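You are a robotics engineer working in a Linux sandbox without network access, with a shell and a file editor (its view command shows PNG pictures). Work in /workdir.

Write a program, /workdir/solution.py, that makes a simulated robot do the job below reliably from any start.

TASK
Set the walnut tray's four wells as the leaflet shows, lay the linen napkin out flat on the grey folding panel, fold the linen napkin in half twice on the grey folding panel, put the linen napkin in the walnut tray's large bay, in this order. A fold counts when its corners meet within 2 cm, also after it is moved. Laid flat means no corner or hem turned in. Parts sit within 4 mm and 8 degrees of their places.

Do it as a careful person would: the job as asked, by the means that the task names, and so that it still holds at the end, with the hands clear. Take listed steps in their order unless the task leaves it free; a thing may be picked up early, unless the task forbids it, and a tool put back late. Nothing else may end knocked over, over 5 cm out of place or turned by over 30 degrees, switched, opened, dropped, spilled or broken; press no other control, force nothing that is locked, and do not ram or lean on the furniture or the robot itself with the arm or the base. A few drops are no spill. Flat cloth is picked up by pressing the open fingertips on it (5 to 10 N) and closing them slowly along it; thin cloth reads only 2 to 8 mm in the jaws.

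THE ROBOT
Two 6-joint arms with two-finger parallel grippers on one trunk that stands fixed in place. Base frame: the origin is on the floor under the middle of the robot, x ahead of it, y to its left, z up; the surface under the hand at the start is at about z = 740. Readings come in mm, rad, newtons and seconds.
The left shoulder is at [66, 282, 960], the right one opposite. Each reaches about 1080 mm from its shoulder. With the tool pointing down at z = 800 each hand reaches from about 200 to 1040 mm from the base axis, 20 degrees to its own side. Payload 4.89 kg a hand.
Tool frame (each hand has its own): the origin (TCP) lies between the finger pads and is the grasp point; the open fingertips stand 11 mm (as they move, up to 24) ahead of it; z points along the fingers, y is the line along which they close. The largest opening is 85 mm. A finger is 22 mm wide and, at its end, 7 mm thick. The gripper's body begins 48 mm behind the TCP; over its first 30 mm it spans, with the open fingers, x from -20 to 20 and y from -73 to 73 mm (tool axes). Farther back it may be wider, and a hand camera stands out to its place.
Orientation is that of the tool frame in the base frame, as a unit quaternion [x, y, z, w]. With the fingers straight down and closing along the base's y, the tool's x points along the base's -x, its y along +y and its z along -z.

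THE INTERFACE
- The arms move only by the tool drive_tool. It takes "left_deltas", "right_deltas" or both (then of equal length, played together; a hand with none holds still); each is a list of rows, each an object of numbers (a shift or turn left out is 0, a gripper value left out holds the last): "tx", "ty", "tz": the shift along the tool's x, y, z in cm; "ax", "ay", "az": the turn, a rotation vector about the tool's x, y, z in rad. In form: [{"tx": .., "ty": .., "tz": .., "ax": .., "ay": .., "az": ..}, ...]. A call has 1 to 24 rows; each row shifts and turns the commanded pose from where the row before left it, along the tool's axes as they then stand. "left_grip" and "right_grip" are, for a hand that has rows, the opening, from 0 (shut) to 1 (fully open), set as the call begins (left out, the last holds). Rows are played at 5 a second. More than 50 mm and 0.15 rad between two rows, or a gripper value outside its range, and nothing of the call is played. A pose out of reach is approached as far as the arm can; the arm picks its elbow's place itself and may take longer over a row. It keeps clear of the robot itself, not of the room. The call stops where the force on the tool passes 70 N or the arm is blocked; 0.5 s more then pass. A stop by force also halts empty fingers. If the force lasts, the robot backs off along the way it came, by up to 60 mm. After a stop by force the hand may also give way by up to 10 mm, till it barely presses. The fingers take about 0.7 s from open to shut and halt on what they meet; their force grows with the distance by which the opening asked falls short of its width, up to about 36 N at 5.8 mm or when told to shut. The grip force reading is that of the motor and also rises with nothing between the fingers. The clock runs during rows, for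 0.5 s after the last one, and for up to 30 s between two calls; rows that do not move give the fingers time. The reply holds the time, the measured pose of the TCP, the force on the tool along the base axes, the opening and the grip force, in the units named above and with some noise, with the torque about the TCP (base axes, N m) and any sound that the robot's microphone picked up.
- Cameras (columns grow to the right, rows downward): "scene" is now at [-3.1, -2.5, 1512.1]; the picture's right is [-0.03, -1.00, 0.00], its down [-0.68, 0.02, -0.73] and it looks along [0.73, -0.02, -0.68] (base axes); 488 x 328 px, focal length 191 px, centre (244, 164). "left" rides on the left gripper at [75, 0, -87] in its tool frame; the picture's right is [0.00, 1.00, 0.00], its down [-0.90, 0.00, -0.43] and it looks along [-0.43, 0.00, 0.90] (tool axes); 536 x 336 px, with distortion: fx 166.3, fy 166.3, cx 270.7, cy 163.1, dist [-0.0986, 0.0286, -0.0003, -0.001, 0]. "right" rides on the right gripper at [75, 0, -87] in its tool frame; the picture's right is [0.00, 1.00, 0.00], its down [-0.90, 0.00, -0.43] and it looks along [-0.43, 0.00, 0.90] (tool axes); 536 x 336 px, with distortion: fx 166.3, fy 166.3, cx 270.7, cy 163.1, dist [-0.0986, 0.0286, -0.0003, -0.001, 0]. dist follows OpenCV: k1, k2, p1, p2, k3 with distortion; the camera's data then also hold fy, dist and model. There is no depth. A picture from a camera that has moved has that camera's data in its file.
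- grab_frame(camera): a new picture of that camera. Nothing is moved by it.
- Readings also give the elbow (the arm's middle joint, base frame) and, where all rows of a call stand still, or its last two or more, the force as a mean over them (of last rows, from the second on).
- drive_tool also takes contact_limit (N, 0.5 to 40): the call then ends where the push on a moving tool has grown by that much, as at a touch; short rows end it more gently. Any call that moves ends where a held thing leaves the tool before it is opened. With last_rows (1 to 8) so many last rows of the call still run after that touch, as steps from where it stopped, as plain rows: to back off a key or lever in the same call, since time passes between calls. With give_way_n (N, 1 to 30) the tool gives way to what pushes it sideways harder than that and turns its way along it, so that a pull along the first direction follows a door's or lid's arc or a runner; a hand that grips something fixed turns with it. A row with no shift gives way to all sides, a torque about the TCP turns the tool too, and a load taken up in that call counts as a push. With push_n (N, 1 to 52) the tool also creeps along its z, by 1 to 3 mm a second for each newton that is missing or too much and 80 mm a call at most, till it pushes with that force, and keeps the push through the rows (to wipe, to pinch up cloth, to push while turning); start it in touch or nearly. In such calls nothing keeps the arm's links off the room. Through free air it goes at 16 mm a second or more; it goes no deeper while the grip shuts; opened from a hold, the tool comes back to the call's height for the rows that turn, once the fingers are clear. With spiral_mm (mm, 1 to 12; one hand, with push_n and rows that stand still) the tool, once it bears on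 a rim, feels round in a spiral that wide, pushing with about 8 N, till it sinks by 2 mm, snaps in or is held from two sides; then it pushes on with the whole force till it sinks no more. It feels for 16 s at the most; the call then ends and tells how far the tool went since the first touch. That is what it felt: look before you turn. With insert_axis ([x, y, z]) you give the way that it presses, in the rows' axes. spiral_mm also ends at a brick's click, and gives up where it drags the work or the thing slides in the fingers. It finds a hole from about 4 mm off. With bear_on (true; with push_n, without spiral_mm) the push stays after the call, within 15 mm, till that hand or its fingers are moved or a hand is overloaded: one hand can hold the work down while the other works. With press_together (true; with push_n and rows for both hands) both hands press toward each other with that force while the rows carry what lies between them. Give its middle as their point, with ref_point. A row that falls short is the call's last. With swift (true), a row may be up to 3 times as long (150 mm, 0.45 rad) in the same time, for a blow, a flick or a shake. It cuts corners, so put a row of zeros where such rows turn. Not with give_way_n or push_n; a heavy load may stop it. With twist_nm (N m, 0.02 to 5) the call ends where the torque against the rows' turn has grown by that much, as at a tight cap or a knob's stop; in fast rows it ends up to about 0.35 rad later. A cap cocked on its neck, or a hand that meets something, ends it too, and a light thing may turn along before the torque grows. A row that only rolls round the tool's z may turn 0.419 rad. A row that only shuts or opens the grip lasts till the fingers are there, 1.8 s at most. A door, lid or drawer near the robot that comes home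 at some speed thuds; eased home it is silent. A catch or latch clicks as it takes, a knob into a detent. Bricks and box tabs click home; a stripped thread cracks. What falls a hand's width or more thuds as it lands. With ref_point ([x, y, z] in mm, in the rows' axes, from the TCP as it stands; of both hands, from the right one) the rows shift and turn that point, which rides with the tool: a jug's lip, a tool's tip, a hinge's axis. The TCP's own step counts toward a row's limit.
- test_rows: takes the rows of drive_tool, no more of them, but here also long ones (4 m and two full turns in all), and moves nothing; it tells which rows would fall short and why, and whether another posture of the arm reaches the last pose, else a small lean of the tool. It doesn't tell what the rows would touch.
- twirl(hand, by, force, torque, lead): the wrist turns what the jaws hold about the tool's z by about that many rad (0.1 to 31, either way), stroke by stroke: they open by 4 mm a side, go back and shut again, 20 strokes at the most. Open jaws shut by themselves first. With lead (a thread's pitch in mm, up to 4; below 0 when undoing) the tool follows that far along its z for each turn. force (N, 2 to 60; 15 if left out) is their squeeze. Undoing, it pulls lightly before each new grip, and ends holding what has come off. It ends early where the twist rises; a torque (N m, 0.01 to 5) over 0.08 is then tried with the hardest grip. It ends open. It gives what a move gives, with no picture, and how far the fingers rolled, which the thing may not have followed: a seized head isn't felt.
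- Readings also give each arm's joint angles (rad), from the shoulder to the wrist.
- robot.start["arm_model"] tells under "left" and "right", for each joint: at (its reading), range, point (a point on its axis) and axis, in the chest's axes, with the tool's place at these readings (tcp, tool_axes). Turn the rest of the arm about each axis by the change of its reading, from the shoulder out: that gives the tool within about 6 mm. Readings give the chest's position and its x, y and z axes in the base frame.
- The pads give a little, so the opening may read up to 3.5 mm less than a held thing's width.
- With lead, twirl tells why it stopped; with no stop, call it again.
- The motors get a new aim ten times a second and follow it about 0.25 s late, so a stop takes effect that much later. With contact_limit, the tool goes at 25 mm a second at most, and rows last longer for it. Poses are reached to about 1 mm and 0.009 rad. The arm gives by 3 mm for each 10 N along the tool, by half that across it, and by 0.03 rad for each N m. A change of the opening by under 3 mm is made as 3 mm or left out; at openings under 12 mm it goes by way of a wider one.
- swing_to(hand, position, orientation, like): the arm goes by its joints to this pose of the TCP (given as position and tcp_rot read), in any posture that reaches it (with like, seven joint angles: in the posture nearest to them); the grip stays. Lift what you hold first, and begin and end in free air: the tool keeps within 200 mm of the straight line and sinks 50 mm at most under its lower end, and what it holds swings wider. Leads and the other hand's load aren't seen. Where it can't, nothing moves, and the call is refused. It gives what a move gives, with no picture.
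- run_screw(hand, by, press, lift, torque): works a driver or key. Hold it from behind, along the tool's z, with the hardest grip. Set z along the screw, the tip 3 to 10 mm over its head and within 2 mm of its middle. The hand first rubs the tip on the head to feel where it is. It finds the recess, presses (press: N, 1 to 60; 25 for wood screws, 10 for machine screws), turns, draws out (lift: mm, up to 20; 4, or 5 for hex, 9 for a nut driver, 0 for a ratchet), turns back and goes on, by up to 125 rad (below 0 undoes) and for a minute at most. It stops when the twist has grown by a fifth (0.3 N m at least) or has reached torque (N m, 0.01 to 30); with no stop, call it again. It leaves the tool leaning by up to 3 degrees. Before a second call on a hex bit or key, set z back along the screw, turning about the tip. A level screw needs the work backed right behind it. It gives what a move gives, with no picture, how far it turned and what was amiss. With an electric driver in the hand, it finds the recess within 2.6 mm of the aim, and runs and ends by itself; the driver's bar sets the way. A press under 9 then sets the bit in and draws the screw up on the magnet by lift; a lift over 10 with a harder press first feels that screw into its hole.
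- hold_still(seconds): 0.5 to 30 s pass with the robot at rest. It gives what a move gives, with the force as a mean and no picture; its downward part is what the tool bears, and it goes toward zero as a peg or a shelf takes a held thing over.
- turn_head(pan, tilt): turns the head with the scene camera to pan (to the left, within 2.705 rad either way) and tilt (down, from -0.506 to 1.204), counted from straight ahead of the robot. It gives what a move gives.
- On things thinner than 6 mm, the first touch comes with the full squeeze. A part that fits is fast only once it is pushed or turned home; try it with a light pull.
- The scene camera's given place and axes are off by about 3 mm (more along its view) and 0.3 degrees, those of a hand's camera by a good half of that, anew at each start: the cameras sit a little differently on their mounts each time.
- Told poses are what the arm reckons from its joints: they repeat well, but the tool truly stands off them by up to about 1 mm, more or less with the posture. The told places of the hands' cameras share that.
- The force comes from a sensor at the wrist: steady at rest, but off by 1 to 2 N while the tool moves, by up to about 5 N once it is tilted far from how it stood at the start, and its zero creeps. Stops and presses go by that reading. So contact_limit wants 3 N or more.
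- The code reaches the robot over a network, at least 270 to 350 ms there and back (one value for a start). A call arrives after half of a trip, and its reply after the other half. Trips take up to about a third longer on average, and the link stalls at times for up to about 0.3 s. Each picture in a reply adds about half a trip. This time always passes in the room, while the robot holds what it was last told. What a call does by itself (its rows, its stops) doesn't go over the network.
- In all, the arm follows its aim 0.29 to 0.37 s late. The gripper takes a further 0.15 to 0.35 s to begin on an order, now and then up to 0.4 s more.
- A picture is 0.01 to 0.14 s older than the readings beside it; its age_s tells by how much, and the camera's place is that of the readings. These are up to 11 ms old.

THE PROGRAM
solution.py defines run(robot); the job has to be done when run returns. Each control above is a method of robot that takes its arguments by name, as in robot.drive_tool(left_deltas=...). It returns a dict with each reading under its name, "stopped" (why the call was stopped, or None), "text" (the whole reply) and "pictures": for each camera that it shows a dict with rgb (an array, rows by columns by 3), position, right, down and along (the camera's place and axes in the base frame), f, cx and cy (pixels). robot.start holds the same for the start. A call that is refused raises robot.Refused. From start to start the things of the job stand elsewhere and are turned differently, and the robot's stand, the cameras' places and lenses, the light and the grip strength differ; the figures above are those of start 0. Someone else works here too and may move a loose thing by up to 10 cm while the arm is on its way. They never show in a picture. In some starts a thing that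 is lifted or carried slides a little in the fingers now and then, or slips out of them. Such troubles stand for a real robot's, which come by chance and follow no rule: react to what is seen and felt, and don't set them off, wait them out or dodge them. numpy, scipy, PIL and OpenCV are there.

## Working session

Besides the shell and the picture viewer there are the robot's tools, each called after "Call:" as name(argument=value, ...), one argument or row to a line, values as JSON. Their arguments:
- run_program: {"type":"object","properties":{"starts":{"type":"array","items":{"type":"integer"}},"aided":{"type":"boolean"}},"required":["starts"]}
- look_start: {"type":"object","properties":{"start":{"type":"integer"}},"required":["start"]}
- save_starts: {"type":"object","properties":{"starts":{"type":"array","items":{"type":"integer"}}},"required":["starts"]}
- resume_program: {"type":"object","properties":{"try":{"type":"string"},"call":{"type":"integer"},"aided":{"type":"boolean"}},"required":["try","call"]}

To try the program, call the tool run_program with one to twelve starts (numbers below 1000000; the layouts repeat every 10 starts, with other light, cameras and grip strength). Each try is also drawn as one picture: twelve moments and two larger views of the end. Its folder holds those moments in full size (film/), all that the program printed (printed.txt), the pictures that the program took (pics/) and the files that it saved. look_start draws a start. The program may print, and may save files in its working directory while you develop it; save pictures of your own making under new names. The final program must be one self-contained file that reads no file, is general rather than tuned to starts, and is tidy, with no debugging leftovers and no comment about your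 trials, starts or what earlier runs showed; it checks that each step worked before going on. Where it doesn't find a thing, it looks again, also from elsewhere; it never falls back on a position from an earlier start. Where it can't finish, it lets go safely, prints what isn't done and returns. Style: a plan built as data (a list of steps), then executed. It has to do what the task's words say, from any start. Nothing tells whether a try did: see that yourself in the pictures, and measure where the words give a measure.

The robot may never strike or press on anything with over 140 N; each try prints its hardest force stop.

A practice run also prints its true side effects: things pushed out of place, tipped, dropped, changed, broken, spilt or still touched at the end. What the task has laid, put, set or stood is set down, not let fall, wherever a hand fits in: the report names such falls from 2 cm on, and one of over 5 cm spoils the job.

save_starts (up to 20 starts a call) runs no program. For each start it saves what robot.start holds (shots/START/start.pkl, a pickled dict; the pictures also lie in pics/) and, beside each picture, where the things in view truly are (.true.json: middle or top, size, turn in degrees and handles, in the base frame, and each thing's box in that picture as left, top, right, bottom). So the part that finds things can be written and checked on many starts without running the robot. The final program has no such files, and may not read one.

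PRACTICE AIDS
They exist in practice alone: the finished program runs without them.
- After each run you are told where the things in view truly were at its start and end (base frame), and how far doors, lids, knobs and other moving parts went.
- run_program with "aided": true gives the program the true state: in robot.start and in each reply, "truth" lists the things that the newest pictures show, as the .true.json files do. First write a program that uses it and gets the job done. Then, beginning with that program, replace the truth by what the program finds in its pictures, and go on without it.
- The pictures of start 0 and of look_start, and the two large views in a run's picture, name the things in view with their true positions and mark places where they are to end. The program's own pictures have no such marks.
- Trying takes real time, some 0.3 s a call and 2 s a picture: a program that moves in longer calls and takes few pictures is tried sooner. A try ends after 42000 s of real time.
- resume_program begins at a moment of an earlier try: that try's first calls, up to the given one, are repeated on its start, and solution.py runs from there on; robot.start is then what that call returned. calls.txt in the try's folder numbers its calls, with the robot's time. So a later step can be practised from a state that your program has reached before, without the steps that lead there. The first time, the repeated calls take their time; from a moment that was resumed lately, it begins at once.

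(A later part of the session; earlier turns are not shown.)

```bash
cd /workdir && cut -c1-200 runs/037_start653/log.txt | tail -120
```

```text
0 == look over the table
4    pic#0 left overviews
7    pic#1 right overviews
10    pic#2 right overviews
10 find_tray -> (771.1 -373.3 -165.0)
13    pic#3 right survey
19    pic#4 right survey
19 mount_error -> (-0.9 1.0 -2.7)
19 == make room on the panel
19 tray_aside -> (771.5 -416.9 -165.0)
19 best_rim_hold -> ((50 149.0) 0 0)
25    pic#5 right make_room
41    pic#6 right overviews
41 find_tray -> (771.5 -413.6 -164.9)
44    pic#7 right look_at_wells
44 == set the espresso tumbler in well 1
50    pic#8 right sight
50 sight right espr -> ((630.6 158.7) 744.7 False)
52    pic#9 right pick_up
59 pick_up right espr -> (right espr 42.9 14.9 0) (85.1 0.1 54.5 17.6)
64 carry True 54.5 17.7
64    pic#10 right to_well
66 carry True 54.5 17.1
75 set_down -> -0.1
77    pic#11 right offset_from_well
77 offset_from_well espr -> 0.9
77 == set the mousse glass in well 2
81    pic#12 left sight
81 sight left mous -> ((867.2 386.3) 740.0 False)
84    pic#13 left pick_up
92 pick_up left mous -> (left mous 39.8 0.0 0.0) (44.6 17.7 85.1 0.2)
101 carry True 44.6 16.7
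109 set_down -> 0.2
118    pic#14 right sight
118 sight right mous -> ((740.8 -50.4) 740.0 False)
121    pic#15 right pick_up
128 pick_up right mous -> (right mous 39.9 14.9 0) (85.1 0.0 44.9 17.5)
131 carry True 44.9 17.2
131    pic#16 right to_well
133 carry True 44.9 17.3
142 set_down -> 0.2
143    pic#17 right offset_from_well
143 offset_from_well mous -> 1.0
143 == set the fluted cake in well 3
147    pic#18 left sight
147 sight left flut -> ((794.6 299.7) 745.0 False)
150    pic#19 left pick_up
150 pick_up left flut -> None (60.4 0.1 85.1 0.1)
152    pic#20 left sight
154    pic#21 left sight
154 sight left flut -> ((794.4 299.7) 745.0 False)
156    pic#22 left pick_up
156 pick_up left flut -> None (60.4 0.1 85.1 0.1)
159    pic#23 left sight
162    pic#24 left sight
162 sight left flut -> ((794.4 300.0) 745.0 False)
164    pic#25 left pick_up
164 pick_up left flut -> None (60.4 0.0 85.1 0.1)
167    pic#26 left sight
169    pic#27 left sight
169 sight left flut -> ((794.3 300.1) 745.0 False)
171    pic#28 left pick_up
171 pick_up left flut -> None (60.4 0.0 85.1 0.1)
173    pic#29 left sight
175    pic#30 left sight
175 sight left flut -> ((794.4 299.8) 745.0 False)
177    pic#31 left pick_up
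177 pick_up left flut -> None (60.4 0.1 85.1 0.1)
180    pic#32 left sight
183    pic#33 left sight
183 sight left flut -> ((794.7 300.0) 745.0 False)
185    pic#34 left pick_up
185 pick_up left flut -> None (60.4 0.1 85.1 0.0)
188    pic#35 left sight
191    pic#36 left overviews
191 sight left flut -> None
194    pic#37 left sight
194 sight left flut -> ((794.7 300.0) 745.0 False)
197    pic#38 left pick_up
197 pick_up left flut -> None (60.4 0.0 85.1 0.1)
200    pic#39 left sight
203    pic#40 left sight
203 sight left flut -> ((794.6 299.7) 745.0 False)
205    pic#41 left pick_up
205 pick_up left flut -> None (60.4 0.1 85.1 0.1)
207    pic#42 left sight
209    pic#43 left sight
209 sight left flut -> ((794.4 300.0) 745.0 False)
211    pic#44 left pick_up
211 pick_up left flut -> None (60.4 0.1 85.1 0.2)
214    pic#45 left sight
216    pic#46 left sight
216 sight left flut -> ((794.6 300.0) 745.0 False)
218    pic#47 left pick_up
218 pick_up left flut -> None (60.4 0.1 85.1 0.0)
220    pic#48 left sight
222    pic#49 left sight
222 sight left flut -> ((794.5 299.8) 745.0 False)
225    pic#50 left pick_up
225 pick_up left flut -> None (60.4 0.0 85.1 0.0)
227    pic#51 left sight
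229    pic#52 left sight
229 sight left flut -> ((794.5 299.8) 745.0 False)
231    pic#53 left pick_up
231 pick_up left flut -> None (60.4 0.1 85.1 0.1)
234    pic#54 left sight
236    pic#55 left sight
236 sight left flut -> ((794.4 300.0) 745.0 False)
238    pic#56 left pick_up
238 pick_up left flut -> None (60.4 0.2 85.1 0.0)
```

```bash
cd /workdir && cat src/a_core.py src/b_see.py
```

```text
"""Plate a cafe gourmand: desserts into the tray's wells, then a twice-folded napkin into its bay.

Lengths are in mm, angles in degrees, all in the robot's base frame.
"""
import itertools
import math
from collections import namedtuple

import cv2
import numpy as np
from scipy import ndimage, optimize
from scipy.spatial.transform import Rotation

LEFT, RIGHT = HANDS = ("left", "right")
TABLE = 740.0
UP = np.array([0.0, 0.0, 1.0])
FULLY_OPEN = 85.0
FARTHEST = 1000.0
CAMERA_ON_TOOL = np.array([75.0, 0.0, -87.0])
GRIPPER_COLOUR = np.array([1.01, 1.0, 1.04])
SHOULDER = {LEFT: np.array([60.0, 420.0, 960.0]), RIGHT: np.array([60.0, -420.0, 960.0])}
REST = {LEFT: (600.0, 400.0, 980.0), RIGHT: (600.0, -480.0, 980.0)}


class Trouble(Exception):
    """A step did not work."""


# ---------------------------------------------------------------- geometry

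Pose = namedtuple("Pose", "at axes")


def unit(v):
    return np.asarray(v, float) / np.linalg.norm(v)


def heading(v):
    return math.degrees(math.atan2(v[1], v[0]))


def toward(angle):
    return np.array([math.cos(math.radians(angle)), math.sin(math.radians(angle))])


def across(v):
    """The vector a quarter turn to the left of v."""
    return np.array([-v[1], v[0]])


def wrapped(angle):
    return (angle + 180.0) % 360.0 - 180.0


def gap(a, b):
    return float(np.linalg.norm(np.asarray(a, float)[:2] - np.asarray(b, float)[:2]))


def point(xy, z):
    """Points with the x and y of xy at the height z."""
    xy = np.asarray(xy, float)[..., :2]
    return np.concatenate([xy, np.broadcast_to(z, xy.shape[:-1])[..., None]], -1)


def tipped(axes, lean, to):
    """These tool axes with the fingers leaning by that much more toward the heading to."""
    return Rotation.from_rotvec(point(-across(toward(to)), 0.0) * math.radians(lean)).as_matrix() @ axes


def tool_axes(yaw, lean=0.0):
    """Fingers down and leaning toward yaw, the camera on the opposite side."""
    return tipped(Rotation.from_euler("z", yaw, degrees=True).as_matrix() @ np.diag([-1.0, 1.0, -1.0]), lean, yaw)


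def finger_length(opening):
    """How far the fingertips stand ahead of the TCP."""
    return 24.0 - 13.0 * (opening / FULLY_OPEN) ** 2.6


def posture(hand, pose):
    """The span from shoulder to wrist and the roll of the last joint that a pose asks for."""
    along = pose.axes[:, 2]
    wrist = pose.at - 242.0 * along - SHOULDER[hand]
    swing = math.degrees(math.asin(min(1.0, 134.0 / math.hypot(wrist[0], wrist[1]))))
    side = point(across(toward(heading(wrist) + (swing if hand == LEFT else -swing))), 0.0)
    link = unit(np.cross(along, side))
    ahead = -pose.axes[:, 0]
    roll = math.degrees(math.atan2(np.cross(link, ahead) @ -along, link @ ahead))
    return float(np.linalg.norm(wrist - side * (wrist @ side) - 100.0 * link)), roll


def reaches(hand, pose, span_limit=798.0):
    span, roll = posture(hand, pose)
    return span < span_limit and abs(roll) < 160.0


def vantage(hand, xy, z, yaw=None):
    """A pose with the camera over xy, or short of it where the arm does not reach.

    The hand faces ahead; given a yaw, it faces as near to that as lets it reach.
    """
    inward = unit(SHOULDER[hand][:2] - xy[:2])
    yaws = [0.0] if yaw is None else [yaw + turn for turn in sorted(range(-170, 181, 10), key=abs)]
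    for short, axes in itertools.product(np.arange(0.0, 600.0, 15.0), map(tool_axes, yaws)):
        pose = Pose(point(xy[:2] + short * inward, z) - axes @ CAMERA_ON_TOOL, axes)
        if reaches(hand, pose) and pose.at[0] < FARTHEST:
            return pose
    raise Trouble("no place to look from")


def raised(pose, by):
    return Pose(pose.at + by * UP, pose.axes)


def shifted(pose, by):
    return Pose(pose.at + point(by, 0.0), pose.axes)


def advanced(pose, by):
    return Pose(pose.at + by * pose.axes[:, 2], pose.axes)


def at_height(pose, z):
    return Pose(point(pose.at, z), pose.axes)


# ---------------------------------------------------------------- the robot

def white_balanced(rgb):
    """A hand camera's picture without its colour cast, judged by the gripper's body at the lower edge."""
    middle = rgb.shape[1] // 2
    body = rgb[-45:-5, middle - 28:middle + 28].mean(axis=(0, 1)) / GRIPPER_COLOUR
    return rgb * np.clip((body[1] / body) ** 0.8, 0.8, 1.25).astype(np.float32)


class View:
    """One picture with the camera that took it."""

    def __init__(self, picture, shift=(0.0, 0.0, 0.0)):
        self.rgb = white_balanced(np.asarray(picture["rgb"], np.float32))
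        self.origin = np.array(picture["position"], float) + shift
        self.axes = np.array([picture["right"], picture["down"], picture["along"]], float)
        self.focal = np.array([picture["f"], picture.get("fy") or picture["f"]])
        self.centre = np.array([picture["cx"], picture["cy"]], float)
        self.dist = np.zeros(5) if picture.get("dist") is None else np.array(picture["dist"], float)

    def pixels(self, points):
        local = (np.asarray(points, float) - self.origin) @ self.axes.T
        x, y = np.moveaxis(local[..., :2] / np.maximum(local[..., 2:], 1e-3), -1, 0)
        r2 = np.minimum(x * x + y * y, 25.0)
        k1, k2, p1, p2, k3 = self.dist
        radial = 1 + r2 * (k1 + r2 * (k2 + r2 * k3))
        bent = np.stack([x * radial + 2 * p1 * x * y + p2 * (r2 + 2 * x * x),
                         y * radial + 2 * p2 * x * y + p1 * (r2 + 2 * y * y)], -1)
        return bent * self.focal + self.centre


class Rig:
    """The two arms and their cameras."""

    def __init__(self, robot):
        self.robot = robot
        self.readings = robot.start
        self.mount_error = {hand: np.zeros(3) for hand in HANDS}

    def pose(self, hand):
        return Pose(np.array(self.readings[hand + "_position"], float),
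                    Rotation.from_quat(self.readings[hand + "_tcp_rot"]).as_matrix())

    def poses(self, hands):
        return {hand: self.pose(hand) for hand in hands}

    def opening(self, hand):
        return self.readings[hand + "_opening"]

    def squeeze(self, hand):
        return self.readings[hand + "_gripper_force"]

    def force(self, hand):
        return np.array(self.readings[hand + "_contact_force"], float)

    def _play(self, rows, grip, how):
        """Play rows for one or both hands; gives the reason for a stop, or None."""
        count = len(next(iter(rows.values())))
        for first in range(0, count, 24):
            call = {hand + "_deltas": rows[hand][first:first + 24] for hand in rows}
            if grip is not None and first == 0:
                call.update({hand + "_grip": min(grip / FULLY_OPEN, 1.0) for hand in rows})
            self.readings = self.robot.drive_tool(**call, **how)
            if self.readings["stopped"]:
                return self.readings["stopped"]
        return None

    @staticmethod
    def _turn(hand, start, end):
        """The turn between two poses, the way round that keeps the last joint within its range."""
        turn = Rotation.from_matrix(start.axes.T @ end.axes).as_rotvec()
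        if abs(posture(hand, end)[1] - posture(hand, start)[1] + math.degrees(turn[2])) > 180.0:
            turn = turn - 2 * math.pi * unit(turn)
        return turn

    def _waypoints(self, stations, step):
        """Straight lines from where the hands are through the stations, cut into rows."""
        points = [self.poses(stations[0])]
        for station in stations:
            here = points[-1]
            turns = {hand: self._turn(hand, here[hand], station[hand]) for hand in here}
            count = math.ceil(max(max(np.linalg.norm(station[hand].at - here[hand].at) / step,
                                      np.linalg.norm(turns[hand]) / 0.145, 1.0) for hand in here))
            points += [{hand: Pose(at + share * (station[hand].at - at),
                                   axes @ Rotation.from_rotvec(share * turns[hand]).as_matrix())
                        for hand, (at, axes) in here.items()} for share in np.arange(1, count + 1) / count]
        return points

    @staticmethod
    def _row(start, end):
        turn = Rotation.from_matrix(start.axes.T @ end.axes).as_rotvec()
        values = [*(start.axes.T @ (end.at - start.at) / 10.0), *turn]
        return dict(zip(("tx", "ty", "tz", "ax", "ay", "az"), map(float, values)))

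    def follow(self, stations, step=45.0, grip=None, settle=0, holds=lambda: True, **how):
        """Go through stations, each a {hand: pose}, in rows of at most step mm. Gives the reason for a stop, or None.

        The robot also stops when something merely brushes off the fingers; the move then goes on if holds() says so.
        """
        for _ in range(5):
            points = self._waypoints(stations, step)
            rows = {hand: [self._row(a[hand], b[hand]) for a, b in zip(points, points[1:])] + [{}] * settle
                    for hand in points[0]}
            stop = self._play(rows, grip, how)
            if not stop or "left the tool" not in stop or not holds():
                break
            off = [sum(np.linalg.norm(list(self._row(self.pose(hand), pose).values()) * np.repeat([1.0, 10.0], 3))
                       for hand, pose in there.items()) for there in points[:-1]]
            stations, step = points[int(np.argmin(off)) + 1:], step + 0.1
        return stop

    def move(self, hand, *poses, **how):
        return self.follow([{hand: pose} for pose in poses], **how)

    def stay(self, hands, rows, grip=None, **how):
        return self._play({hand: [{}] * rows for hand in hands}, grip, how)

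    def travel(self, goals, clear=880.0, **how):
        """Take empty hands to {hand: pose}, crossing no lower than the height clear."""
        def lifted(poses):
            return {hand: at_height(pose, max(pose.at[2], clear)) for hand, pose in poses.items()}
        here = self.poses(goals)
        if min(pose.at[2] for pose in here.values()) < clear - 30.0:
            self.follow([lifted(here)])
        low = min(pose.at[2] for pose in goals.values()) < clear
        stop = self.follow([lifted(goals), goals] if low else [goals], **how)
        if stop:
            raise Trouble(f"the arm was stopped on its way: {stop}")

    def rest(self, *hands):
        away = {hand: Pose(np.array(REST[hand]), tool_axes(0.0)) for hand in hands
                if np.linalg.norm(self.pose(hand).at - REST[hand]) > 20.0}
        if away:
            self.travel(away, grip=FULLY_OPEN)

    def picture(self, hand):
        return self.robot.grab_frame(camera=hand)["pictures"][hand]

    def view(self, hand):
        return View(self.picture(hand), self.pose(hand).axes @ self.mount_error[hand])

    def look_down(self, hand, xy, z, yaw=None):
        """Bring the hand's camera to the height z over xy, or as near to that as it gets, and take a view."""
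        self.travel({hand: vantage(hand, xy, z, yaw)}, clear=min(z - 90.0, 880.0), grip=FULLY_OPEN)
        return self.view(hand)


# ---------------------------------------------------------------- seeing

class Colours:
    """Sampled colours as brightness and as log ratios of red and of blue to green."""

    def __init__(self, rgb):
        red, green, blue = np.moveaxis(np.maximum(np.nan_to_num(rgb), 0.0) + 4.0, -1, 0)
        self.seen = np.isfinite(rgb[..., 0])
        self.light, self.glow = (red + green + blue) / 3.0, red - blue
        self.red, self.blue = np.log(red / green), np.log(blue / green)
        self.warmth = self.red - self.blue
        self.neutral = self.seen & (abs(self.red) < 0.17) & (abs(self.blue) < 0.2)
        self.table = (self.red < -0.15) & (self.blue > 0.15)
        self.wood = (self.red > 0.12) & (self.blue < 0.03) & (self.blue > -0.45)
        self.orange = (self.red > 0.12) & (self.blue < -0.3)
        self.linen = self.orange & (self.blue < -1.35 * self.red)
        self.green = (self.red < -0.07) & (self.blue < -0.28)
        self.pink = (self.red > 0.28) & (self.blue > 0.08)


def sample(view, points):
    """The picture's colours at points of the room, NaN outside the picture."""
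    pixels = view.pixels(points).astype(np.float32)
    grid = pixels.reshape(-1, pixels.shape[-2], 2)
    rgb = cv2.remap(view.rgb, grid[..., 0], grid[..., 1], cv2.INTER_LINEAR,
                    borderMode=cv2.BORDER_CONSTANT, borderValue=(np.nan,) * 3)
    return rgb.reshape(*pixels.shape[:-1], 3)


class Chart(Colours):
    """A picture redrawn as seen from straight above, true to scale at the height z."""

    def __init__(self, view, low, high, z, cell):
        self.low, self.cell = np.array(low, float), cell
        self.xy = np.stack(np.meshgrid(np.arange(low[0], high[0], cell), np.arange(low[1], high[1], cell),
                                       indexing="ij"), -1)
        super().__init__(sample(view, point(self.xy, z)))

    def ring_mean(self, values, inner, outer):
        """The mean of values over a ring round every cell."""
        half = int(outer / self.cell) + 1
        radius = np.hypot(*np.mgrid[-half:half + 1, -half:half + 1]) * self.cell
        ring = ((radius >= inner) & (radius <= outer)).astype(np.float32)
        return cv2.filter2D(values.astype(np.float32), -1, ring / ring.sum(), borderType=cv2.BORDER_CONSTANT)

    def all_round(self, values, radius, count=16):
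        """The values at that distance from every cell, one layer for each direction."""
        return np.array([ndimage.shift(values, step / self.cell, order=1, mode="nearest")
                         for step in circle((0.0, 0.0), radius, count)])

    def largest(self, mask, speck):
        """The largest patch of a mask with its holes filled, ignoring whatever is narrower than speck."""
        size = max(int(speck / self.cell), 1)
        labels, count = ndimage.label(ndimage.binary_opening(mask, np.ones((size, size))))
        if not count:
            return np.zeros_like(mask)
        return ndimage.binary_fill_holes(labels == 1 + np.argmax(np.bincount(labels.ravel())[1:]))

    def area(self, mask):
        return mask.sum() * self.cell ** 2


WORKTOP = (520.0, -860.0), (1060.0, 600.0)


def circle(centre, radii, count=48):
    angles = np.linspace(0.0, 2 * math.pi, count, endpoint=False)
    return np.asarray(centre)[:2] + np.multiply.outer(radii, np.stack([np.cos(angles), np.sin(angles)], -1))


def best_near(cost, start, steps):
    """The minimum of cost near start, for first steps of the given sizes."""
    start = np.asarray(start, float)
    simplex = np.vstack([start, start + np.diag(steps)])
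    return optimize.minimize(cost, start, method="Nelder-Mead",
                             options={"initial_simplex": simplex, "xatol": 0.03, "fatol": 1e-4}).x


def tumbler_likeness(chart):
    inside, rim, outside = (chart.all_round(chart.light, radius) + 1.0 for radius in (18.0, 26.0, 33.0))
    hollow, edged = (np.clip(8.0 * (1.0 - darker / rim), -0.5, 1.0).mean(axis=0) for darker in (inside, outside))
    plain = np.clip(5.0 * chart.ring_mean(chart.neutral, 0, 27) - 3.5, 0.0, 1.0)
    return np.maximum(hollow, 0.0) ** 2 * np.clip(edged / 0.7, 0.0, 1.0) * plain


def mousse_likeness(chart):
    berry = np.minimum(chart.ring_mean(chart.red > 0.35, 0, 11) / 0.2, 1.0)
    cream = chart.neutral & (chart.light > 0.75 * ndimage.maximum_filter(chart.light, int(50 / chart.cell)))
    rim = np.clip(chart.ring_mean(cream, 13, 19) - 0.4 * chart.ring_mean(cream, 24, 30), 0.0, 1.0)
    return 1.2 * berry * rim ** 2


def cake_likeness(chart):
    top = chart.ring_mean(chart.light, 3, 11) + 1.0
    crust = np.clip(4.0 * (top - chart.ring_mean(chart.light, 15, 19)) / top, 0.0, 1.0)
    crust *= np.clip(chart.ring_mean(chart.red > 0.15, 11, 17) / 0.85, 0.0, 1.0) ** 3
    return crust * (chart.ring_mean(chart.orange, 0, 11) - 2.0 * chart.ring_mean(chart.orange, 24, 32))


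def macaron_likeness(colour):
    def likeness(chart):
        shell = getattr(chart, colour)
        return chart.ring_mean(shell, 0, 21) - 0.5 * chart.ring_mean(shell, 24, 30)
    return likeness


# grips: ever narrower openings, tried till it is held with the force hold; tips: the fingertips' height over its foot;
# play: how far off the middle it can stand in its well; face and rings: the height and radii of what shows its middle
Dessert = namedtuple("Dessert", "name width height grips hold tips play face rings likeness")
CAKE_GRIPS = tuple(np.arange(39.2, 36.5, -0.4))
MACARON_GRIPS = tuple(np.arange(43.8, 42.1, -0.2))
TUMBLER = Dessert("espresso tumbler", 56.0, 56.0, (50.0,), 10.0, 24.0, 2.6, 56.0, (20.0, 30.0), tumbler_likeness)
MOUSSE = Dessert("mousse glass", 46.0, 52.0, (40.0,), 10.0, 18.0, 2.4, 41.0, (15.0, 24.0), mousse_likeness)
CAKE = Dessert("fluted cake", 40.0, 41.0, CAKE_GRIPS, 1.1, 10.0, 1.6, 38.0, (4.0, 19.0), cake_likeness)
PISTACHIO = Dessert("pistachio macaron", 44.0, 23.0, MACARON_GRIPS, 1.3, 7.0, 2.8, 18.0, (18.0, 24.0),
                    macaron_likeness("green"))
RASPBERRY = PISTACHIO._replace(name="raspberry macaron", likeness=macaron_likeness("pink"))
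DESSERTS = TUMBLER, MOUSSE, CAKE, PISTACHIO, RASPBERRY


def spot(view, dessert, foot=TABLE + 2.5, near=None, within=150.0):
    """Where a dessert stands upright in the picture, or None."""
    box = WORKTOP if near is None else (near[:2] - within - 40.0, near[:2] + within + 40.0)
    chart = Chart(view, *box, foot + dessert.face, 2.0 if near is None else 1.5)
    likeness = dessert.likeness(chart) * (chart.ring_mean(chart.seen, 0, 24) > 0.9)
    if near is not None:
        away = np.linalg.norm(chart.xy - near[:2], axis=-1)
        likeness = np.where((likeness > 0.5) & (away < within), likeness + 0.002 * (within - away), 0.0)
    best = np.unravel_index(np.argmax(likeness), likeness.shape)
    return chart.xy[best] if likeness[best] > 0.5 else None


def middle(view, dessert, guess, foot):
    """The point near guess round which the dessert, seen from above, looks alike on all sides."""
    radii = np.arange(*dessert.rings, 0.7)

    def unevenness(xy):
        rgb = np.nan_to_num(sample(view, point(circle(xy, radii), foot + dessert.face)))
        return np.abs(rgb - np.median(rgb, axis=1, keepdims=True)).mean()
    start = min((guess + np.array(step) for step in itertools.product((-2.0, 0.0, 2.0), repeat=2)), key=unevenness)
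    return best_near(unevenness, start, (1.0, 1.0))


def slate_share(view, xy, dessert, panel):
    """How much of the ground round a dessert, seen from above, is the slate."""
    above = view.origin[2] - TABLE
    ring = circle(xy, dessert.width / 2 * above / (above - dessert.height) + 5.0)
    ground = Colours(sample(view, point(ring, TABLE + 2.5)))
    return np.mean(~ground.table & (ring[:, 1] > panel[1][1] + 4.0) & (ring[:, 0] > panel[0][0] - 30.0))


class Tray(namedtuple("Tray", "x y turn")):
    """The tray's place. In its own axes the wells run along +u, left to right, and the bay lies toward +v."""

    HALF = np.array([128.0, 154.0])
    BAY_FROM, BAY_MIDDLE, BAY_HALF = -80.0, (0.0, 38.0), (118.0, 106.0)
    FLOOR, BOARD, RIM = TABLE + 7.0, TABLE + 11.0, TABLE + 17.0
    WELLS = np.array([[-93.5, -117.5], [-29.0, -117.5], [32.5, -117.5], [93.5, -117.5]])
    WELL_RADII = 21.7, 22.7, 22.9, 24.2

    def place(self, uv):
        u = toward(self.turn)
        return np.array(self[:2]) + np.asarray(uv, float) @ np.array([u, across(u)])

    def local(self, xy):
        u = toward(self.turn)
        return (np.asarray(xy, float)[..., :2] - self[:2]) @ np.array([u, across(u)]).T

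    def corners(self):
        return self.place(self.HALF * np.array([[-1, -1], [1, -1], [1, 1], [-1, 1]]))

    def _beside_outline(self, view, width):
        """The picture's colours that far inside and outside the tray's outline."""
        share = np.linspace(-0.95, 0.95, 50)
        normals = np.repeat([[1.0, 0.0], [-1.0, 0.0], [0.0, 1.0], [0.0, -1.0]], len(share), axis=0)
        edge = (normals + np.tile(share, 4)[:, None] * abs(normals[:, ::-1])) * self.HALF
        wall_shows = np.sum((self.local(view.origin) - edge) * normals, -1) > 0.0
        z = np.where(wall_shows, TABLE, np.where(edge[:, 1] > self.BAY_FROM, self.RIM, self.BOARD))
        return [Colours(sample(view, point(self.place(edge + side * normals), z))) for side in (-width, width)]

    def shows_in(self, view):
        """Whether the picture shows the tray at this place."""
        inner, outer = self._beside_outline(view, 7.0)
        agreeing, against = np.sum(inner.wood & outer.seen & ~outer.wood), np.sum(outer.wood | inner.table)
        return agreeing > max(20, 2.4 * against)

    def outline_fit(self, view, width=1.5):
        """How well the tray's outline parts wood from ground in the picture."""
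        inner, outer = self._beside_outline(view, width)
        step = np.clip(inner.warmth, -0.1, 0.4) - np.clip(outer.warmth, -0.1, 0.4)
        usable = inner.seen & outer.seen & ~(inner.neutral & outer.neutral & (inner.light + outer.light < 150.0))
        return np.sum(step * usable) / max(usable.sum(), 60)

    def wells_fit(self, view, wells=range(4), width=0.8):
        """How well the rims of these wells show in the picture."""
        total = 0.0
        for well in wells:
            radii = self.WELL_RADII[well] + np.array([-width, width])
            rim = Colours(sample(view, point(circle(self.place(self.WELLS[well]), radii), self.BOARD)))
            step = np.clip(np.log(rim.light[1] / rim.light[0]), -0.08, 0.15)
            total += np.mean(step * rim.seen.all(axis=0) * (rim.warmth.min(axis=0) > 0.15))
        return total / 4.0

    def fitted(self, view, wells=()):
        """This place adjusted to the picture, by the outline and the given empty wells."""
        def misfit(p):
            return -Tray(*p).outline_fit(view) - 2.0 * Tray(*p).wells_fit(view, wells)
        rough = self
        for width in (8.0, 3.0):
            rough = best_near(lambda p: -Tray(*p).outline_fit(view, width), rough, (width, width, width / 3))
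        return Tray(*min((best_near(misfit, start, (1.0, 1.0, 0.4)) for start in (self, rough)), key=misfit))

    def followed(self, view):
        """Where the tray is now, if it has been shifted by a hand's breadth or less."""
        shifts = itertools.product(np.arange(-120.0, 121.0, 10.0), repeat=2)
        trays = [Tray(self.x + dx, self.y + dy, self.turn) for dx, dy in shifts]
        likeliest = sorted(trays, key=lambda tray: -tray.outline_fit(view, 8.0))[:4]
        return max((tray.fitted(view) for tray in likeliest), key=lambda tray: tray.outline_fit(view, 3.0))


def find_tray(view, like=None):
    """The tray's place in a picture that shows it whole, or None. With like, the turn nearest to that one."""
    chart = Chart(view, *WORKTOP, Tray.BOARD, 3.0)
    wood = chart.largest(chart.wood, 18.0)
    if not 0.6 < chart.area(wood) / (4 * Tray.HALF.prod()) < 1.3:
        return None
    centre, _, turn = cv2.minAreaRect(chart.xy[wood].astype(np.float32))
    trays = [Tray(*centre, wrapped(turn + quarter)) for quarter in (0, 90, 180, 270)]
    if like is not None:
        return min(trays, key=lambda tray: abs(wrapped(tray.turn - like.turn))).fitted(view)
    return max((tray.fitted(view) for tray in trays),
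               key=lambda tray: tray.outline_fit(view, 3.0) + 4.0 * tray.wells_fit(view, width=2.0))


PANEL_SIZE = 420.0


def find_panel(views):
    """The near right and far left corners of the grey panel, or None."""
    votes = 0.0
    for view in views:
        chart = Chart(view, WORKTOP[0], (1160.0, WORKTOP[1][1]), TABLE, 2.0)
        grey = chart.largest(chart.neutral & (chart.light > 1.15 * np.median(chart.light[chart.table]))
                             & (chart.xy[..., 0] > chart.xy[chart.largest(chart.table, 10.0)][:, 0].min() + 20.0), 40.0)
        votes = votes + grey - chart.table.astype(np.float32)
    size = int(PANEL_SIZE / chart.cell)
    score = cv2.matchTemplate(votes.astype(np.float32), np.ones((size, size), np.float32), cv2.TM_CCORR)
    best = np.unravel_index(np.argmax(score), score.shape)
    return (chart.xy[best], chart.xy[best] + PANEL_SIZE) if score[best] > 0.4 * size * size else None


def mount_error(shots, tray):
    """How far the hand's camera sits off its told place (tool axes), from (picture, pose) shots of the empty tray."""
    def misfit(p):
        views = [View(picture, pose.axes @ p[3:]) for picture, pose in shots]
        return -sum(Tray(*p[:3]).outline_fit(view) + 2.0 * Tray(*p[:3]).wells_fit(view) for view in views)
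    singles = [tray.fitted(View(picture), range(4)) for picture, _ in shots]
    wells = np.concatenate([single.place(Tray.WELLS.mean(axis=0)) for single in singles])
    terms = np.vstack([np.hstack([np.eye(2), -pose.axes[:2, :2]]) for _, pose in shots])
    solved = np.linalg.lstsq(terms, wells, rcond=None)[0]
    turned = Tray(0.0, 0.0, singles[0].turn)
    found = [*(solved[:2] - turned.place(Tray.WELLS.mean(axis=0))), turned.turn, *solved[2:], 0.0]
    for _ in range(2):
        found = best_near(misfit, found, (0.7, 0.7, 0.3, 0.7, 0.7, 1.0))
    return found[3:]


def find_edge(view):
    """The x of the table's near edge in a picture from over the table, or None."""
    y = view.origin[1]
    chart = Chart(view, (WORKTOP[0][0], y - 200.0), (view.origin[0] + 60.0, y + 200.0), TABLE, 0.5)
    columns = np.flatnonzero(chart.table.sum(axis=0) > 20.0 / chart.cell)
    firsts = np.argmax(ndimage.binary_opening(chart.table, np.ones((12, 1)))[:, columns], axis=0)
    if len(columns) < 100 or np.median(firsts) < 12:
        return None
    rows = slice(int(np.median(firsts)) - 12, int(np.median(firsts)) + 13)
    if not chart.seen[rows, columns].mean() > 0.8:
        return None
    profile = np.median(chart.glow[rows, columns], axis=1)
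    floor_share = np.clip((profile - profile[-1]) / (profile[0] - profile[-1]), 0.0, 1.0)
    return chart.xy[rows.start, 0, 0] + chart.cell * (floor_share.sum() - 0.5)


NAPKIN = 312.0
Corner = namedtuple("Corner", "tip inward")


class Cloth:
    """The napkin as seen from above. Tips and corners count far right, near right, near left, far left.

    The tips are its outermost points, the corners the points where its straight sides would meet.
    """

    def __init__(self, chart, patch, about):
        self.area = chart.area(patch)
        self.outline = chart.xy[patch & ~ndimage.binary_erosion(patch)]
        turn = about + (cv2.minAreaRect(self.outline.astype(np.float32))[2] - about + 45.0) % 90.0 - 45.0
        self.tips = np.array([self.extreme(turn + angle) for angle in (-45.0, -135.0, 135.0, 45.0)])
        sides = [self._side(a, b) for a, b in zip(self.tips, np.roll(self.tips, -1, axis=0))]
        self.corners = np.array([p + u * ((q - p) @ across(v)) / (u @ across(v))
                                 for (p, u), (q, v) in zip(sides[-1:] + sides, sides)])
        self.middle = self.corners.mean(axis=0)

    def extreme(self, angle):
        return self.outline[np.argsort(self.outline @ toward(angle))[-3:]].mean(axis=0)

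    def _side(self, a, b):
        """A point on the side between two tips, and its direction."""
        along = unit(b - a)
        share, off = (self.outline - a) @ along / gap(a, b), (self.outline - a) @ across(along)
        points = self.outline[(share > 0.1) & (share < 0.9) & (abs(off) < 18.0)]
        if len(points) < 5:
            return a, along
        line = cv2.fitLine(points.astype(np.float32), cv2.DIST_HUBER, 0, 0.01, 0.01).ravel().astype(float)
        return line[2:], line[:2]

    def near_corners(self):
        """The right and the left end of the near hem, also of a rumpled napkin."""
        return [Corner(tip, unit(self.outline[np.linalg.norm(self.outline - tip, axis=1) < 32.0].mean(axis=0) - tip))
                for tip in (self.extreme(-145.0), self.extreme(140.0))]

    def sides(self):
        """The lengths of the right, near, left and far side, from tip to tip."""
        return np.linalg.norm(self.tips - np.roll(self.tips, -1, axis=0), axis=1)

    def bluntness(self):
        """How far each tip lies from where its corner should be."""
        return np.linalg.norm(self.tips - self.corners, axis=1)

    def skew(self):
        """By how much the diagonal from the far right tip is longer than the other."""
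        return gap(self.tips[0], self.tips[2]) - gap(self.tips[1], self.tips[3])


def find_cloth(view, low, high, z=TABLE + 3.0, about=0.0):
    """The napkin, or its part between the corners low and high of a box, or None."""
    chart = Chart(view, low, high, z, 1.0)
    core = chart.largest(chart.linen, 9.0)
    if chart.area(core) < 3000.0:
        return None
    glowing = chart.glow > 0.47 * np.median(chart.glow[core])
    return Cloth(chart, chart.largest(glowing & ndimage.binary_dilation(core, iterations=6), 3.0), about)
```

```bash
cd /workdir && cat src/c_serve.py
```

```text
# ---------------------------------------------------------------- the table as last seen

TRAY_MAY_SHIFT, TRAY_MAY_TURN = 44.0, 25.0
SURVEY_SPOTS = {LEFT: [(705.0, 200.0), (700.0, 400.0), (700.0, 0.0), (850.0, 300.0)],
                RIGHT: [(750.0, -440.0), (700.0, -150.0), (700.0, -650.0), (850.0, -350.0)]}


def other(hand):
    return LEFT if hand == RIGHT else RIGHT


class Table:
    """What is known of the things on the table."""

    def __init__(self, rig):
        self.rig = rig
        self.panel = self.edge = self.tray = self.tray_at_first = self.napkin = None
        self.places = {}
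        self.served = []

    def overviews(self, *hands):
        """Views from high above, one place after the other."""
        for spots in zip(*(SURVEY_SPOTS[hand] for hand in hands)):
            for hand, xy in zip(hands, spots):
                self.make_way(hand, xy)
                yield self.rig.look_down(hand, np.array(xy), 1135.0)

    def make_way(self, hand, xy):
        if gap(self.rig.pose(other(hand)).at, xy) < 450.0:
            self.rig.rest(other(hand))

    def note(self, view):
        """Take down the loose desserts and the napkin that an overview shows."""
        for dessert in DESSERTS:
            xy = None if dessert in self.served else spot(view, dessert)
            if xy is not None and gap(xy, view.origin) < 420.0:
                self.places[dessert] = xy
        cloth = find_cloth(view, *WORKTOP, TABLE + 8.0)
        if cloth is not None and cloth.area > (self.napkin.area if self.napkin else 0.12 * NAPKIN ** 2):
            self.napkin = cloth

    def seek(self, dessert):
        self.places.pop(dessert, None)
        for view in self.overviews(LEFT, RIGHT):
            self.note(view)
            if dessert in self.places:
                return
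        raise Trouble(f"the {dessert.name} is nowhere seen standing")

    def seek_napkin(self):
        self.napkin = None
        for view in self.overviews(LEFT, RIGHT):
            self.note(view)
            if self.napkin is not None:
                return
        raise Trouble("the napkin is nowhere seen")

    def seek_tray(self):
        for view in self.overviews(RIGHT):
            tray = find_tray(view, like=self.tray if self.served else None)
            if tray is not None and tray.outline_fit(view, 3.0) > 0.15:
                self.set_tray(tray)
                return
        raise Trouble("the tray is nowhere seen")

    def set_tray(self, tray):
        for dessert in self.served:
            self.places[dessert] = tray.place(self.tray.local(self.places[dessert]))
        self.tray = tray

    def free_wells(self, *beside):
        taken = [*(self.places[dessert] for dessert in self.served), *beside]
        return [well for well, xy in enumerate(self.tray.place(Tray.WELLS)) if all(gap(xy, t) > 45.0 for t in taken)]

    def look_at_wells(self):
        view = self.rig.look_down(RIGHT, self.tray.place(Tray.WELLS.mean(axis=0)), 935.0, yaw=0.0)
        self.set_tray(self.tray.fitted(view, self.free_wells()))

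    def obstacles(self, beside=None):
        """Rows of x, y, radius and top for what stands on the table."""
        rows = [(*xy, 8.0, TABLE + 25.0) for xy in self.napkin.outline[::12]] if self.napkin else []
        for dessert, xy in self.places.items():
            if dessert is not beside:
                stacked = dessert in self.served and dessert is RASPBERRY
                rows.append((*xy, dessert.width / 2 + 1.0, Tray.FLOOR + dessert.height * (2 if stacked else 1)))
        return np.array(rows).reshape(-1, 4)

    def napkin_room(self):
        """The near right and far left corners of where the napkin is to lie."""
        near, left = self.panel[0][0] + 12.0, self.panel[1][1] - 8.0
        return np.array([near, left - NAPKIN]), np.array([near + NAPKIN, left])


def survey(table):
    """Find the panel, the tray and the desserts, and how the right hand's camera sits on its mount."""
    rig, views = table.rig, []
    rig.travel({hand: vantage(hand, np.array(SURVEY_SPOTS[hand][0]), 1135.0) for hand in HANDS})
    for view in table.overviews(LEFT, RIGHT):
        views.append(view)
        table.note(view)
        table.panel = find_panel(views)
        if len(views) > 1 and table.panel is not None and len(table.places) == len(DESSERTS):
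            break
    if table.panel is None:
        raise Trouble("the panel is nowhere seen")
    table.seek_tray()
    shots = []
    for yaw in (85.0, -85.0):
        rig.travel({RIGHT: vantage(RIGHT, table.tray.place(Tray.WELLS.mean(axis=0)), 935.0, yaw)}, clear=845.0)
        shots.append((rig.picture(RIGHT), rig.pose(RIGHT)))
    error = mount_error(shots, table.tray)
    if np.linalg.norm(error) < 10.0:
        rig.mount_error[RIGHT] = error
    table.set_tray(table.tray.fitted(View(shots[-1][0], shots[-1][1].axes @ rig.mount_error[RIGHT]), range(4)))
    table.tray_at_first = table.tray


# ---------------------------------------------------------------- room for the napkin

def intrusion(table, tray):
    """How far the tray reaches into the napkin's room and a margin round it."""
    return tray.corners()[:, 1].max() - (table.napkin_room()[0][1] - 22.0)


def tray_aside(table):
    """The least shift and turn of the tray, within what is allowed, that clears the napkin's room best."""
    first = table.tray_at_first
    options = {Tray(first.x, first.y - shift, first.turn + turn): shift + 3.0 * abs(turn)
               for shift in np.linspace(0.0, TRAY_MAY_SHIFT, 12)
               for turn in np.linspace(-TRAY_MAY_TURN, TRAY_MAY_TURN, 21)}
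    return min(options, key=lambda tray: 50.0 * max(intrusion(table, tray), 0.0) + options[tray])


def rim_hold(tray, uv, yaw, lean):
    axes = tool_axes(tray.turn + yaw, lean)
    tips = point(tray.place(uv), Tray.FLOOR + 2.0 + 11.0 * abs(axes[2, 0]))
    return Pose(tips - finger_length(10.0) * axes[:, 2], axes)


def best_rim_hold(tray, goal):
    """Where on the rim the tray can be led to its goal with the least twist on the fingers."""
    shift, turn = np.array(goal[:2]) - tray[:2], math.radians(goal.turn - tray.turn)
    holds = [((side * 123.0, v), yaw) for side in (-1, 1) for v in range(-50, 126, 25) for yaw in (90, -90)]
    holds += [((u, 149.0), yaw) for u in range(-100, 101, 25) for yaw in (0, 180)]
    options = []
    for (uv, yaw), lean in itertools.product(holds, range(-24, 25, 8)):
        poses = [rim_hold(t, uv, yaw, lean) for t in (tray, goal)]
        if all(reaches(RIGHT, raised(pose, z)) and pose.at[0] < FARTHEST for pose in poses for z in (0.0, 60.0)):
            arm = (tray.place(uv) + goal.place(uv) - tray[:2] - goal[:2]) / 2
            twist = abs(turn * (Tray.HALF ** 2).sum() / 3 - across(arm) @ shift)
            options.append((twist + 30.0 * abs(lean), uv, yaw, lean))
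    if not options:
        raise Trouble("the tray's rim is out of reach")
    return min(options)[1:]


def make_room(table):
    """Slide the tray a little aside where it lies on the part of the panel that the napkin needs."""
    rig, goal = table.rig, tray_aside(table)
    for _ in range(3):
        tray = table.tray
        allowed = (gap(tray, table.tray_at_first) < TRAY_MAY_SHIFT + 3.0
                   and abs(wrapped(tray.turn - table.tray_at_first.turn)) < TRAY_MAY_TURN + 2.5)
        if allowed and intrusion(table, tray) < max(intrusion(table, goal), 0.0) + 6.0:
            return
        goal = goal._replace(turn=tray.turn + wrapped(goal.turn - tray.turn))
        hold = best_rim_hold(tray, goal)
        start = rim_hold(tray, *hold)
        rig.travel({RIGHT: raised(start, 20.0)}, clear=845.0, grip=30.0)
        if table.tray.shows_in(rig.view(RIGHT)) and not rig.move(RIGHT, start, step=8.0, contact_limit=8.0):
            rig.stay([RIGHT], 4, grip=0.0)
            stages = [Tray(*(np.array(tray) + share * (np.array(goal) - tray))) for share in np.linspace(0.1, 1, 10)]
            if rig.opening(RIGHT) > 5.0:
                rig.move(RIGHT, *(rim_hold(stage, *hold) for stage in stages), contact_limit=30.0)
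            rig.stay([RIGHT], 2, grip=30.0)
        table.seek_tray()
        table.look_at_wells()


# ---------------------------------------------------------------- the desserts

LIGHTEST_HOLD = 0.35
Sighting = namedtuple("Sighting", "xy foot askew")
Held = namedtuple("Held", "hand dessert height yaw lean")


def hold_pose(dessert, xy, foot, yaw, lean):
    """The pose in which the hand holds a dessert that stands at xy with its foot at that height."""
    axes = tool_axes(yaw, lean)
    lowest = finger_length(dessert.width) * -axes[2, 2] + 11.0 * abs(axes[2, 0])
    return Pose(point(xy, foot + dessert.tips + lowest), axes)


def can_hold(hand, pose):
    return reaches(hand, pose) and reaches(hand, raised(pose, 75.0))


def clearance(xy, yaw, reach, obstacles):
    """The room between each obstacle and fingers that stand out by reach to both sides of xy."""
    side, apart = across(toward(yaw)), obstacles[:, :2] - xy
    beside = apart - np.clip(apart @ side, -reach, reach)[:, None] * side
    return np.linalg.norm(beside, axis=1) - obstacles[:, 2] - 13.0


def roomiest_yaw(table, hand, dessert, xy, lean, liked):
    """The yaw near the liked one in which the open fingers have room round the dessert, or None."""
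    obstacles = table.obstacles(beside=dessert)
    scores = {yaw: np.min(clearance(xy, yaw, dessert.width / 2 + 22.0, obstacles), initial=20.0)
              - 0.04 * abs(wrapped(yaw - liked))
              for yaw in liked + np.arange(-180.0, 180.0, 10.0)
              if can_hold(hand, hold_pose(dessert, xy, TABLE, yaw, lean))}
    return max(scores, key=scores.get, default=None)


def well_approach(tray, dessert, well):
    """The yaw and lean for setting a dessert into a well, the fingers as near crosswise to the row as can be."""
    options = [(2.0 * abs(lean) + abs(skew) + 0.02 * abs(wrapped(yaw)), wrapped(yaw), lean)
               for way, skew, lean in itertools.product((0, 180), range(-45, 46, 15), range(-28, 29, 4))
               for yaw in [tray.turn + way + skew]
               if can_hold(RIGHT, hold_pose(dessert, tray.place(Tray.WELLS[well]), Tray.FLOOR, yaw, lean))]
    if not options:
        raise Trouble("the well is out of reach")
    return min(options)[1:]


def sight(table, hand, dessert, yaw):
    """Look at a dessert from straight above. None if it is gone from there or the hand is too short."""
    for _ in range(3):
        table.make_way(hand, table.places[dessert])
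        view = table.rig.look_down(hand, table.places[dessert], 935.0, yaw)
        xy = spot(view, dessert, near=table.places[dessert])
        if xy is None:
            table.seek(dessert)
            return None
        table.places[dessert] = xy
        if gap(xy, view.origin) < 18.0:
            if np.all(abs(table.tray.local(xy)) < Tray.HALF + dessert.width / 2):
                foot, askew = Tray.FLOOR + 2.0, True
                if PISTACHIO in table.served and gap(xy, table.places[PISTACHIO]) < 25.0:
                    foot = Tray.FLOOR + PISTACHIO.height
            else:
                share = slate_share(view, xy, dessert, table.panel)
                foot, askew = TABLE + 5.0 * min(share / 0.6, 1.0), 0.1 < share < 0.4
            table.places[dessert] = middle(view, dessert, xy, foot)
            return Sighting(table.places[dessert], foot, askew)
    return None


def pick_up(table, hand, dessert, seen, yaw, lean):
    """Close the fingers gently round the dessert. None if it was not where it had been seen."""
    rig, pose = table.rig, hold_pose(dessert, seen.xy, seen.foot, yaw, lean)
    over = raised(pose, dessert.height - dessert.tips + 10.0)
    rig.travel({hand: over}, clear=848.0, grip=dessert.width + 20.0)
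    xy = spot(rig.view(hand), dessert, seen.foot, near=seen.xy)
    if xy is not None and gap(xy, seen.xy) > 15.0:
        table.places[dessert] = xy
        return None
    if not rig.move(hand, pose, step=8.0, contact_limit=6.0):
        for grip in dessert.grips:
            for opening in (dessert.grips[0] + 4.0, grip, None):
                rig.stay([hand], 1, grip=opening)
            if rig.squeeze(hand) >= dessert.hold:
                break
        if rig.squeeze(hand) > LIGHTEST_HOLD:
            return Held(hand, dessert, rig.pose(hand).at[2] - seen.foot, yaw, lean)
    rig.stay([hand], 2, grip=dessert.width + 20.0)
    rig.move(hand, over, step=20.0)
    return None


def carry(table, held, goal, yaw, floor=TABLE):
    """Carry a dessert low over the table to goal, turning it to yaw and rising only over what is in the way."""
    rig, dessert = table.rig, held.dessert
    start = rig.pose(held.hand)
    rolls = [posture(held.hand, pose)[1] for pose in (start, Pose(point(goal, start.at[2]), tool_axes(yaw, held.lean)))]
    turn = wrapped(yaw - held.yaw)
    turn -= 360.0 * round((turn - rolls[1] + rolls[0]) / 360.0)
    shares = np.linspace(0.0, 1.0, 2 + int(max(gap(start.at, goal) / 25.0, abs(turn) / 8.0)))
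    places = start.at[:2] + shares[:, None] * (goal - start.at[:2])
    yaws = held.yaw + shares * turn
    obstacles, floors = table.obstacles(beside=dessert), []
    for xy, angle in zip(places, yaws):
        touched = ((clearance(xy, angle, dessert.width / 2 + 12.0, obstacles) < 4.0)
                   | (np.linalg.norm(obstacles[:, :2] - xy, axis=1) < obstacles[:, 2] + dessert.width / 2 + 7.0))
        over_tray = np.all(abs(table.tray.local(xy)) < Tray.HALF + 60.0)
        floors.append(np.max(obstacles[touched, 3], initial=max(floor, Tray.RIM if over_tray else TABLE + 5.0)))
    floors = ndimage.maximum_filter1d(floors, 3, mode="nearest")
    steps = abs(np.subtract.outer(range(len(shares)), range(len(shares))))
    heights = np.max(floors - 15.0 * steps, axis=1) + 12.0 + held.height
    stop = rig.move(held.hand, *(Pose(point(xy, z), tool_axes(angle, held.lean))
                                 for xy, z, angle in zip(places, heights, yaws)),
                    step=30.0, holds=lambda: rig.squeeze(held.hand) > LIGHTEST_HOLD)
    table.places[dessert] = rig.pose(held.hand).at[:2]
    return None if stop else held._replace(yaw=yaw)


def let_go(table, hand, dessert):
    rig = table.rig
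    rig.stay([hand], 2, grip=dessert.width + 12.0)
    rig.move(hand, at_height(rig.pose(hand), max(rig.pose(hand).at[2], 848.0)), step=25.0)


def set_down(table, held, xy, foot):
    """Lower a dessert till it stands and let go. Gives by how much it came to rest too high."""
    rig, hand = table.rig, held.hand
    pose = Pose(point(xy, foot + held.height), tool_axes(held.yaw, held.lean))
    deepest = -6.0 if rig.squeeze(hand) > 10.0 else 0.3
    for height, step in ((12.0, 15.0), (7.0, 3.0), (deepest, 1.2)):
        if rig.move(hand, raised(pose, height), step=step, contact_limit=3.5, holds=lambda: False):
            break
    too_high = rig.pose(hand).at[2] - pose.at[2]
    table.places[held.dessert] = np.array(xy)
    let_go(table, hand, held.dessert)
    return too_high


def free_spot(table, hand, dessert):
    """A clear place on the panel that both hands reach."""
    spots = [np.array([x, table.panel[1][1] - inset]) for x in (740.0, 680.0, 780.0) for inset in range(80, 300, 40)]
    obstacles = table.obstacles(beside=dessert)

    def worth(xy):
        room = np.min(np.linalg.norm(obstacles[:, :2] - xy, axis=1) - obstacles[:, 2], initial=90.0)
        return min(room, np.max(abs(table.tray.local(xy)) - Tray.HALF)) - 0.05 * abs(xy[1] + 50.0)
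    return max((xy for xy in spots if can_hold(hand, hold_pose(dessert, xy, TABLE, 0.0, 0.0))), key=worth)


def to_panel(table, held):
    """Stand a held dessert upright on the panel."""
    xy = free_spot(table, held.hand, held.dessert)
    table.make_way(held.hand, xy)
    fits = [yaw for yaw in (held.yaw, 0.0) if can_hold(held.hand, hold_pose(held.dessert, xy, TABLE, yaw, held.lean))]
    carried = carry(table, held, xy, fits[0] if fits else 0.0)
    if carried:
        set_down(table, carried, xy, TABLE)
    else:
        let_go(table, held.hand, held.dessert)


def to_well(table, held, well, foot, yaw):
    """Set a held dessert into a well. Gives by how much it came to rest too high, or None if it did not get there."""
    xy, side = table.tray.place(Tray.WELLS[well]), across(toward(table.tray.turn))
    ways_in = [way for way in (xy + 70.0 * side, xy - 70.0 * side)
               if can_hold(RIGHT, hold_pose(held.dessert, way, foot, yaw, held.lean))]
    way_in = min(ways_in, key=lambda way: gap(way, table.places[held.dessert]), default=xy)
    carried = carry(table, held, way_in, yaw)
    if carried and not table.tray.shows_in(table.rig.view(RIGHT)):
        to_panel(table, carried)
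        table.seek_tray()
        table.look_at_wells()
        return None
    carried = carried and carry(table, carried, xy, yaw, floor=foot)
    if not carried:
        let_go(table, RIGHT, held.dessert)
        return None
    return set_down(table, carried, xy, foot)


def offset_from_well(table, dessert, well, foot):
    """How far the dessert is seen to stand off the middle of its well."""
    yaw, _ = well_approach(table.tray, dessert, well)
    view = table.rig.look_down(RIGHT, table.tray.place(Tray.WELLS[well]), 935.0, yaw)
    if not table.tray.shows_in(view):
        table.seek_tray()
        view = table.rig.look_down(RIGHT, table.tray.place(Tray.WELLS[well]), 935.0, yaw)
    xy = spot(view, dessert, foot, near=table.places[dessert])
    if xy is None:
        return math.inf
    table.set_tray(table.tray.fitted(view, table.free_wells(xy)))
    table.places[dessert] = middle(view, dessert, xy, foot)
    return gap(table.places[dessert], table.tray.place(Tray.WELLS[well]))


def footing(on):
    return Tray.FLOOR + (on.height if on else 0.0)


def serve(table, dessert, well, on=None):
    """Set a dessert into a well, or on the dessert in it. Where it cannot go straight, it goes by way of the panel."""
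    doubts = 0
    for _ in range(14):
        if dessert not in table.places:
            table.seek(dessert)
        yaw, lean = well_approach(table.tray, dessert, well)
        xy = table.places[dessert]
        direct = can_hold(RIGHT, hold_pose(dessert, xy + 25.0 * unit(xy - SHOULDER[RIGHT][:2]), TABLE, 0.0, 0.0))
        hand = RIGHT if direct or xy[1] < -150.0 else LEFT
        liked = yaw if hand == RIGHT else 0.0
        seen = sight(table, hand, dessert, liked)
        if seen is None:
            continue
        straight = hand == RIGHT and not seen.askew
        for grip_lean in ([lean] if straight else []) + [0.0, 8.0, 16.0, 24.0]:
            grip_yaw = roomiest_yaw(table, hand, dessert, seen.xy, grip_lean, liked)
            if grip_yaw is not None:
                break
        else:
            raise Trouble(f"the {dessert.name} is out of reach")
        held = pick_up(table, hand, dessert, seen, grip_yaw, grip_lean)
        if held and not (straight and grip_lean == lean):
            to_panel(table, held)
        elif held:
            too_high = to_well(table, held, well, footing(on), yaw)
            offset = math.inf if too_high is None else offset_from_well(table, dessert, well, footing(on))
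            if offset < 2.8:
                doubts += 1
                if too_high < 2.5 and offset < dessert.play or doubts > 2:
                    table.served.append(dessert)
                    return
    raise Trouble(f"the {dessert.name} does not sit in its place")


def look_over_wells(table, setting):
    """See that the uppermost dessert of each well still sits in its place, and set it anew if not."""
    table.rig.rest(LEFT)
    for dessert, well, on in {place[1]: place for place in setting}.values():
        if all(offset_from_well(table, dessert, well, footing(on)) > 4.0 for _ in range(2)):
            table.served.remove(dessert)
            serve(table, dessert, well, on)
```

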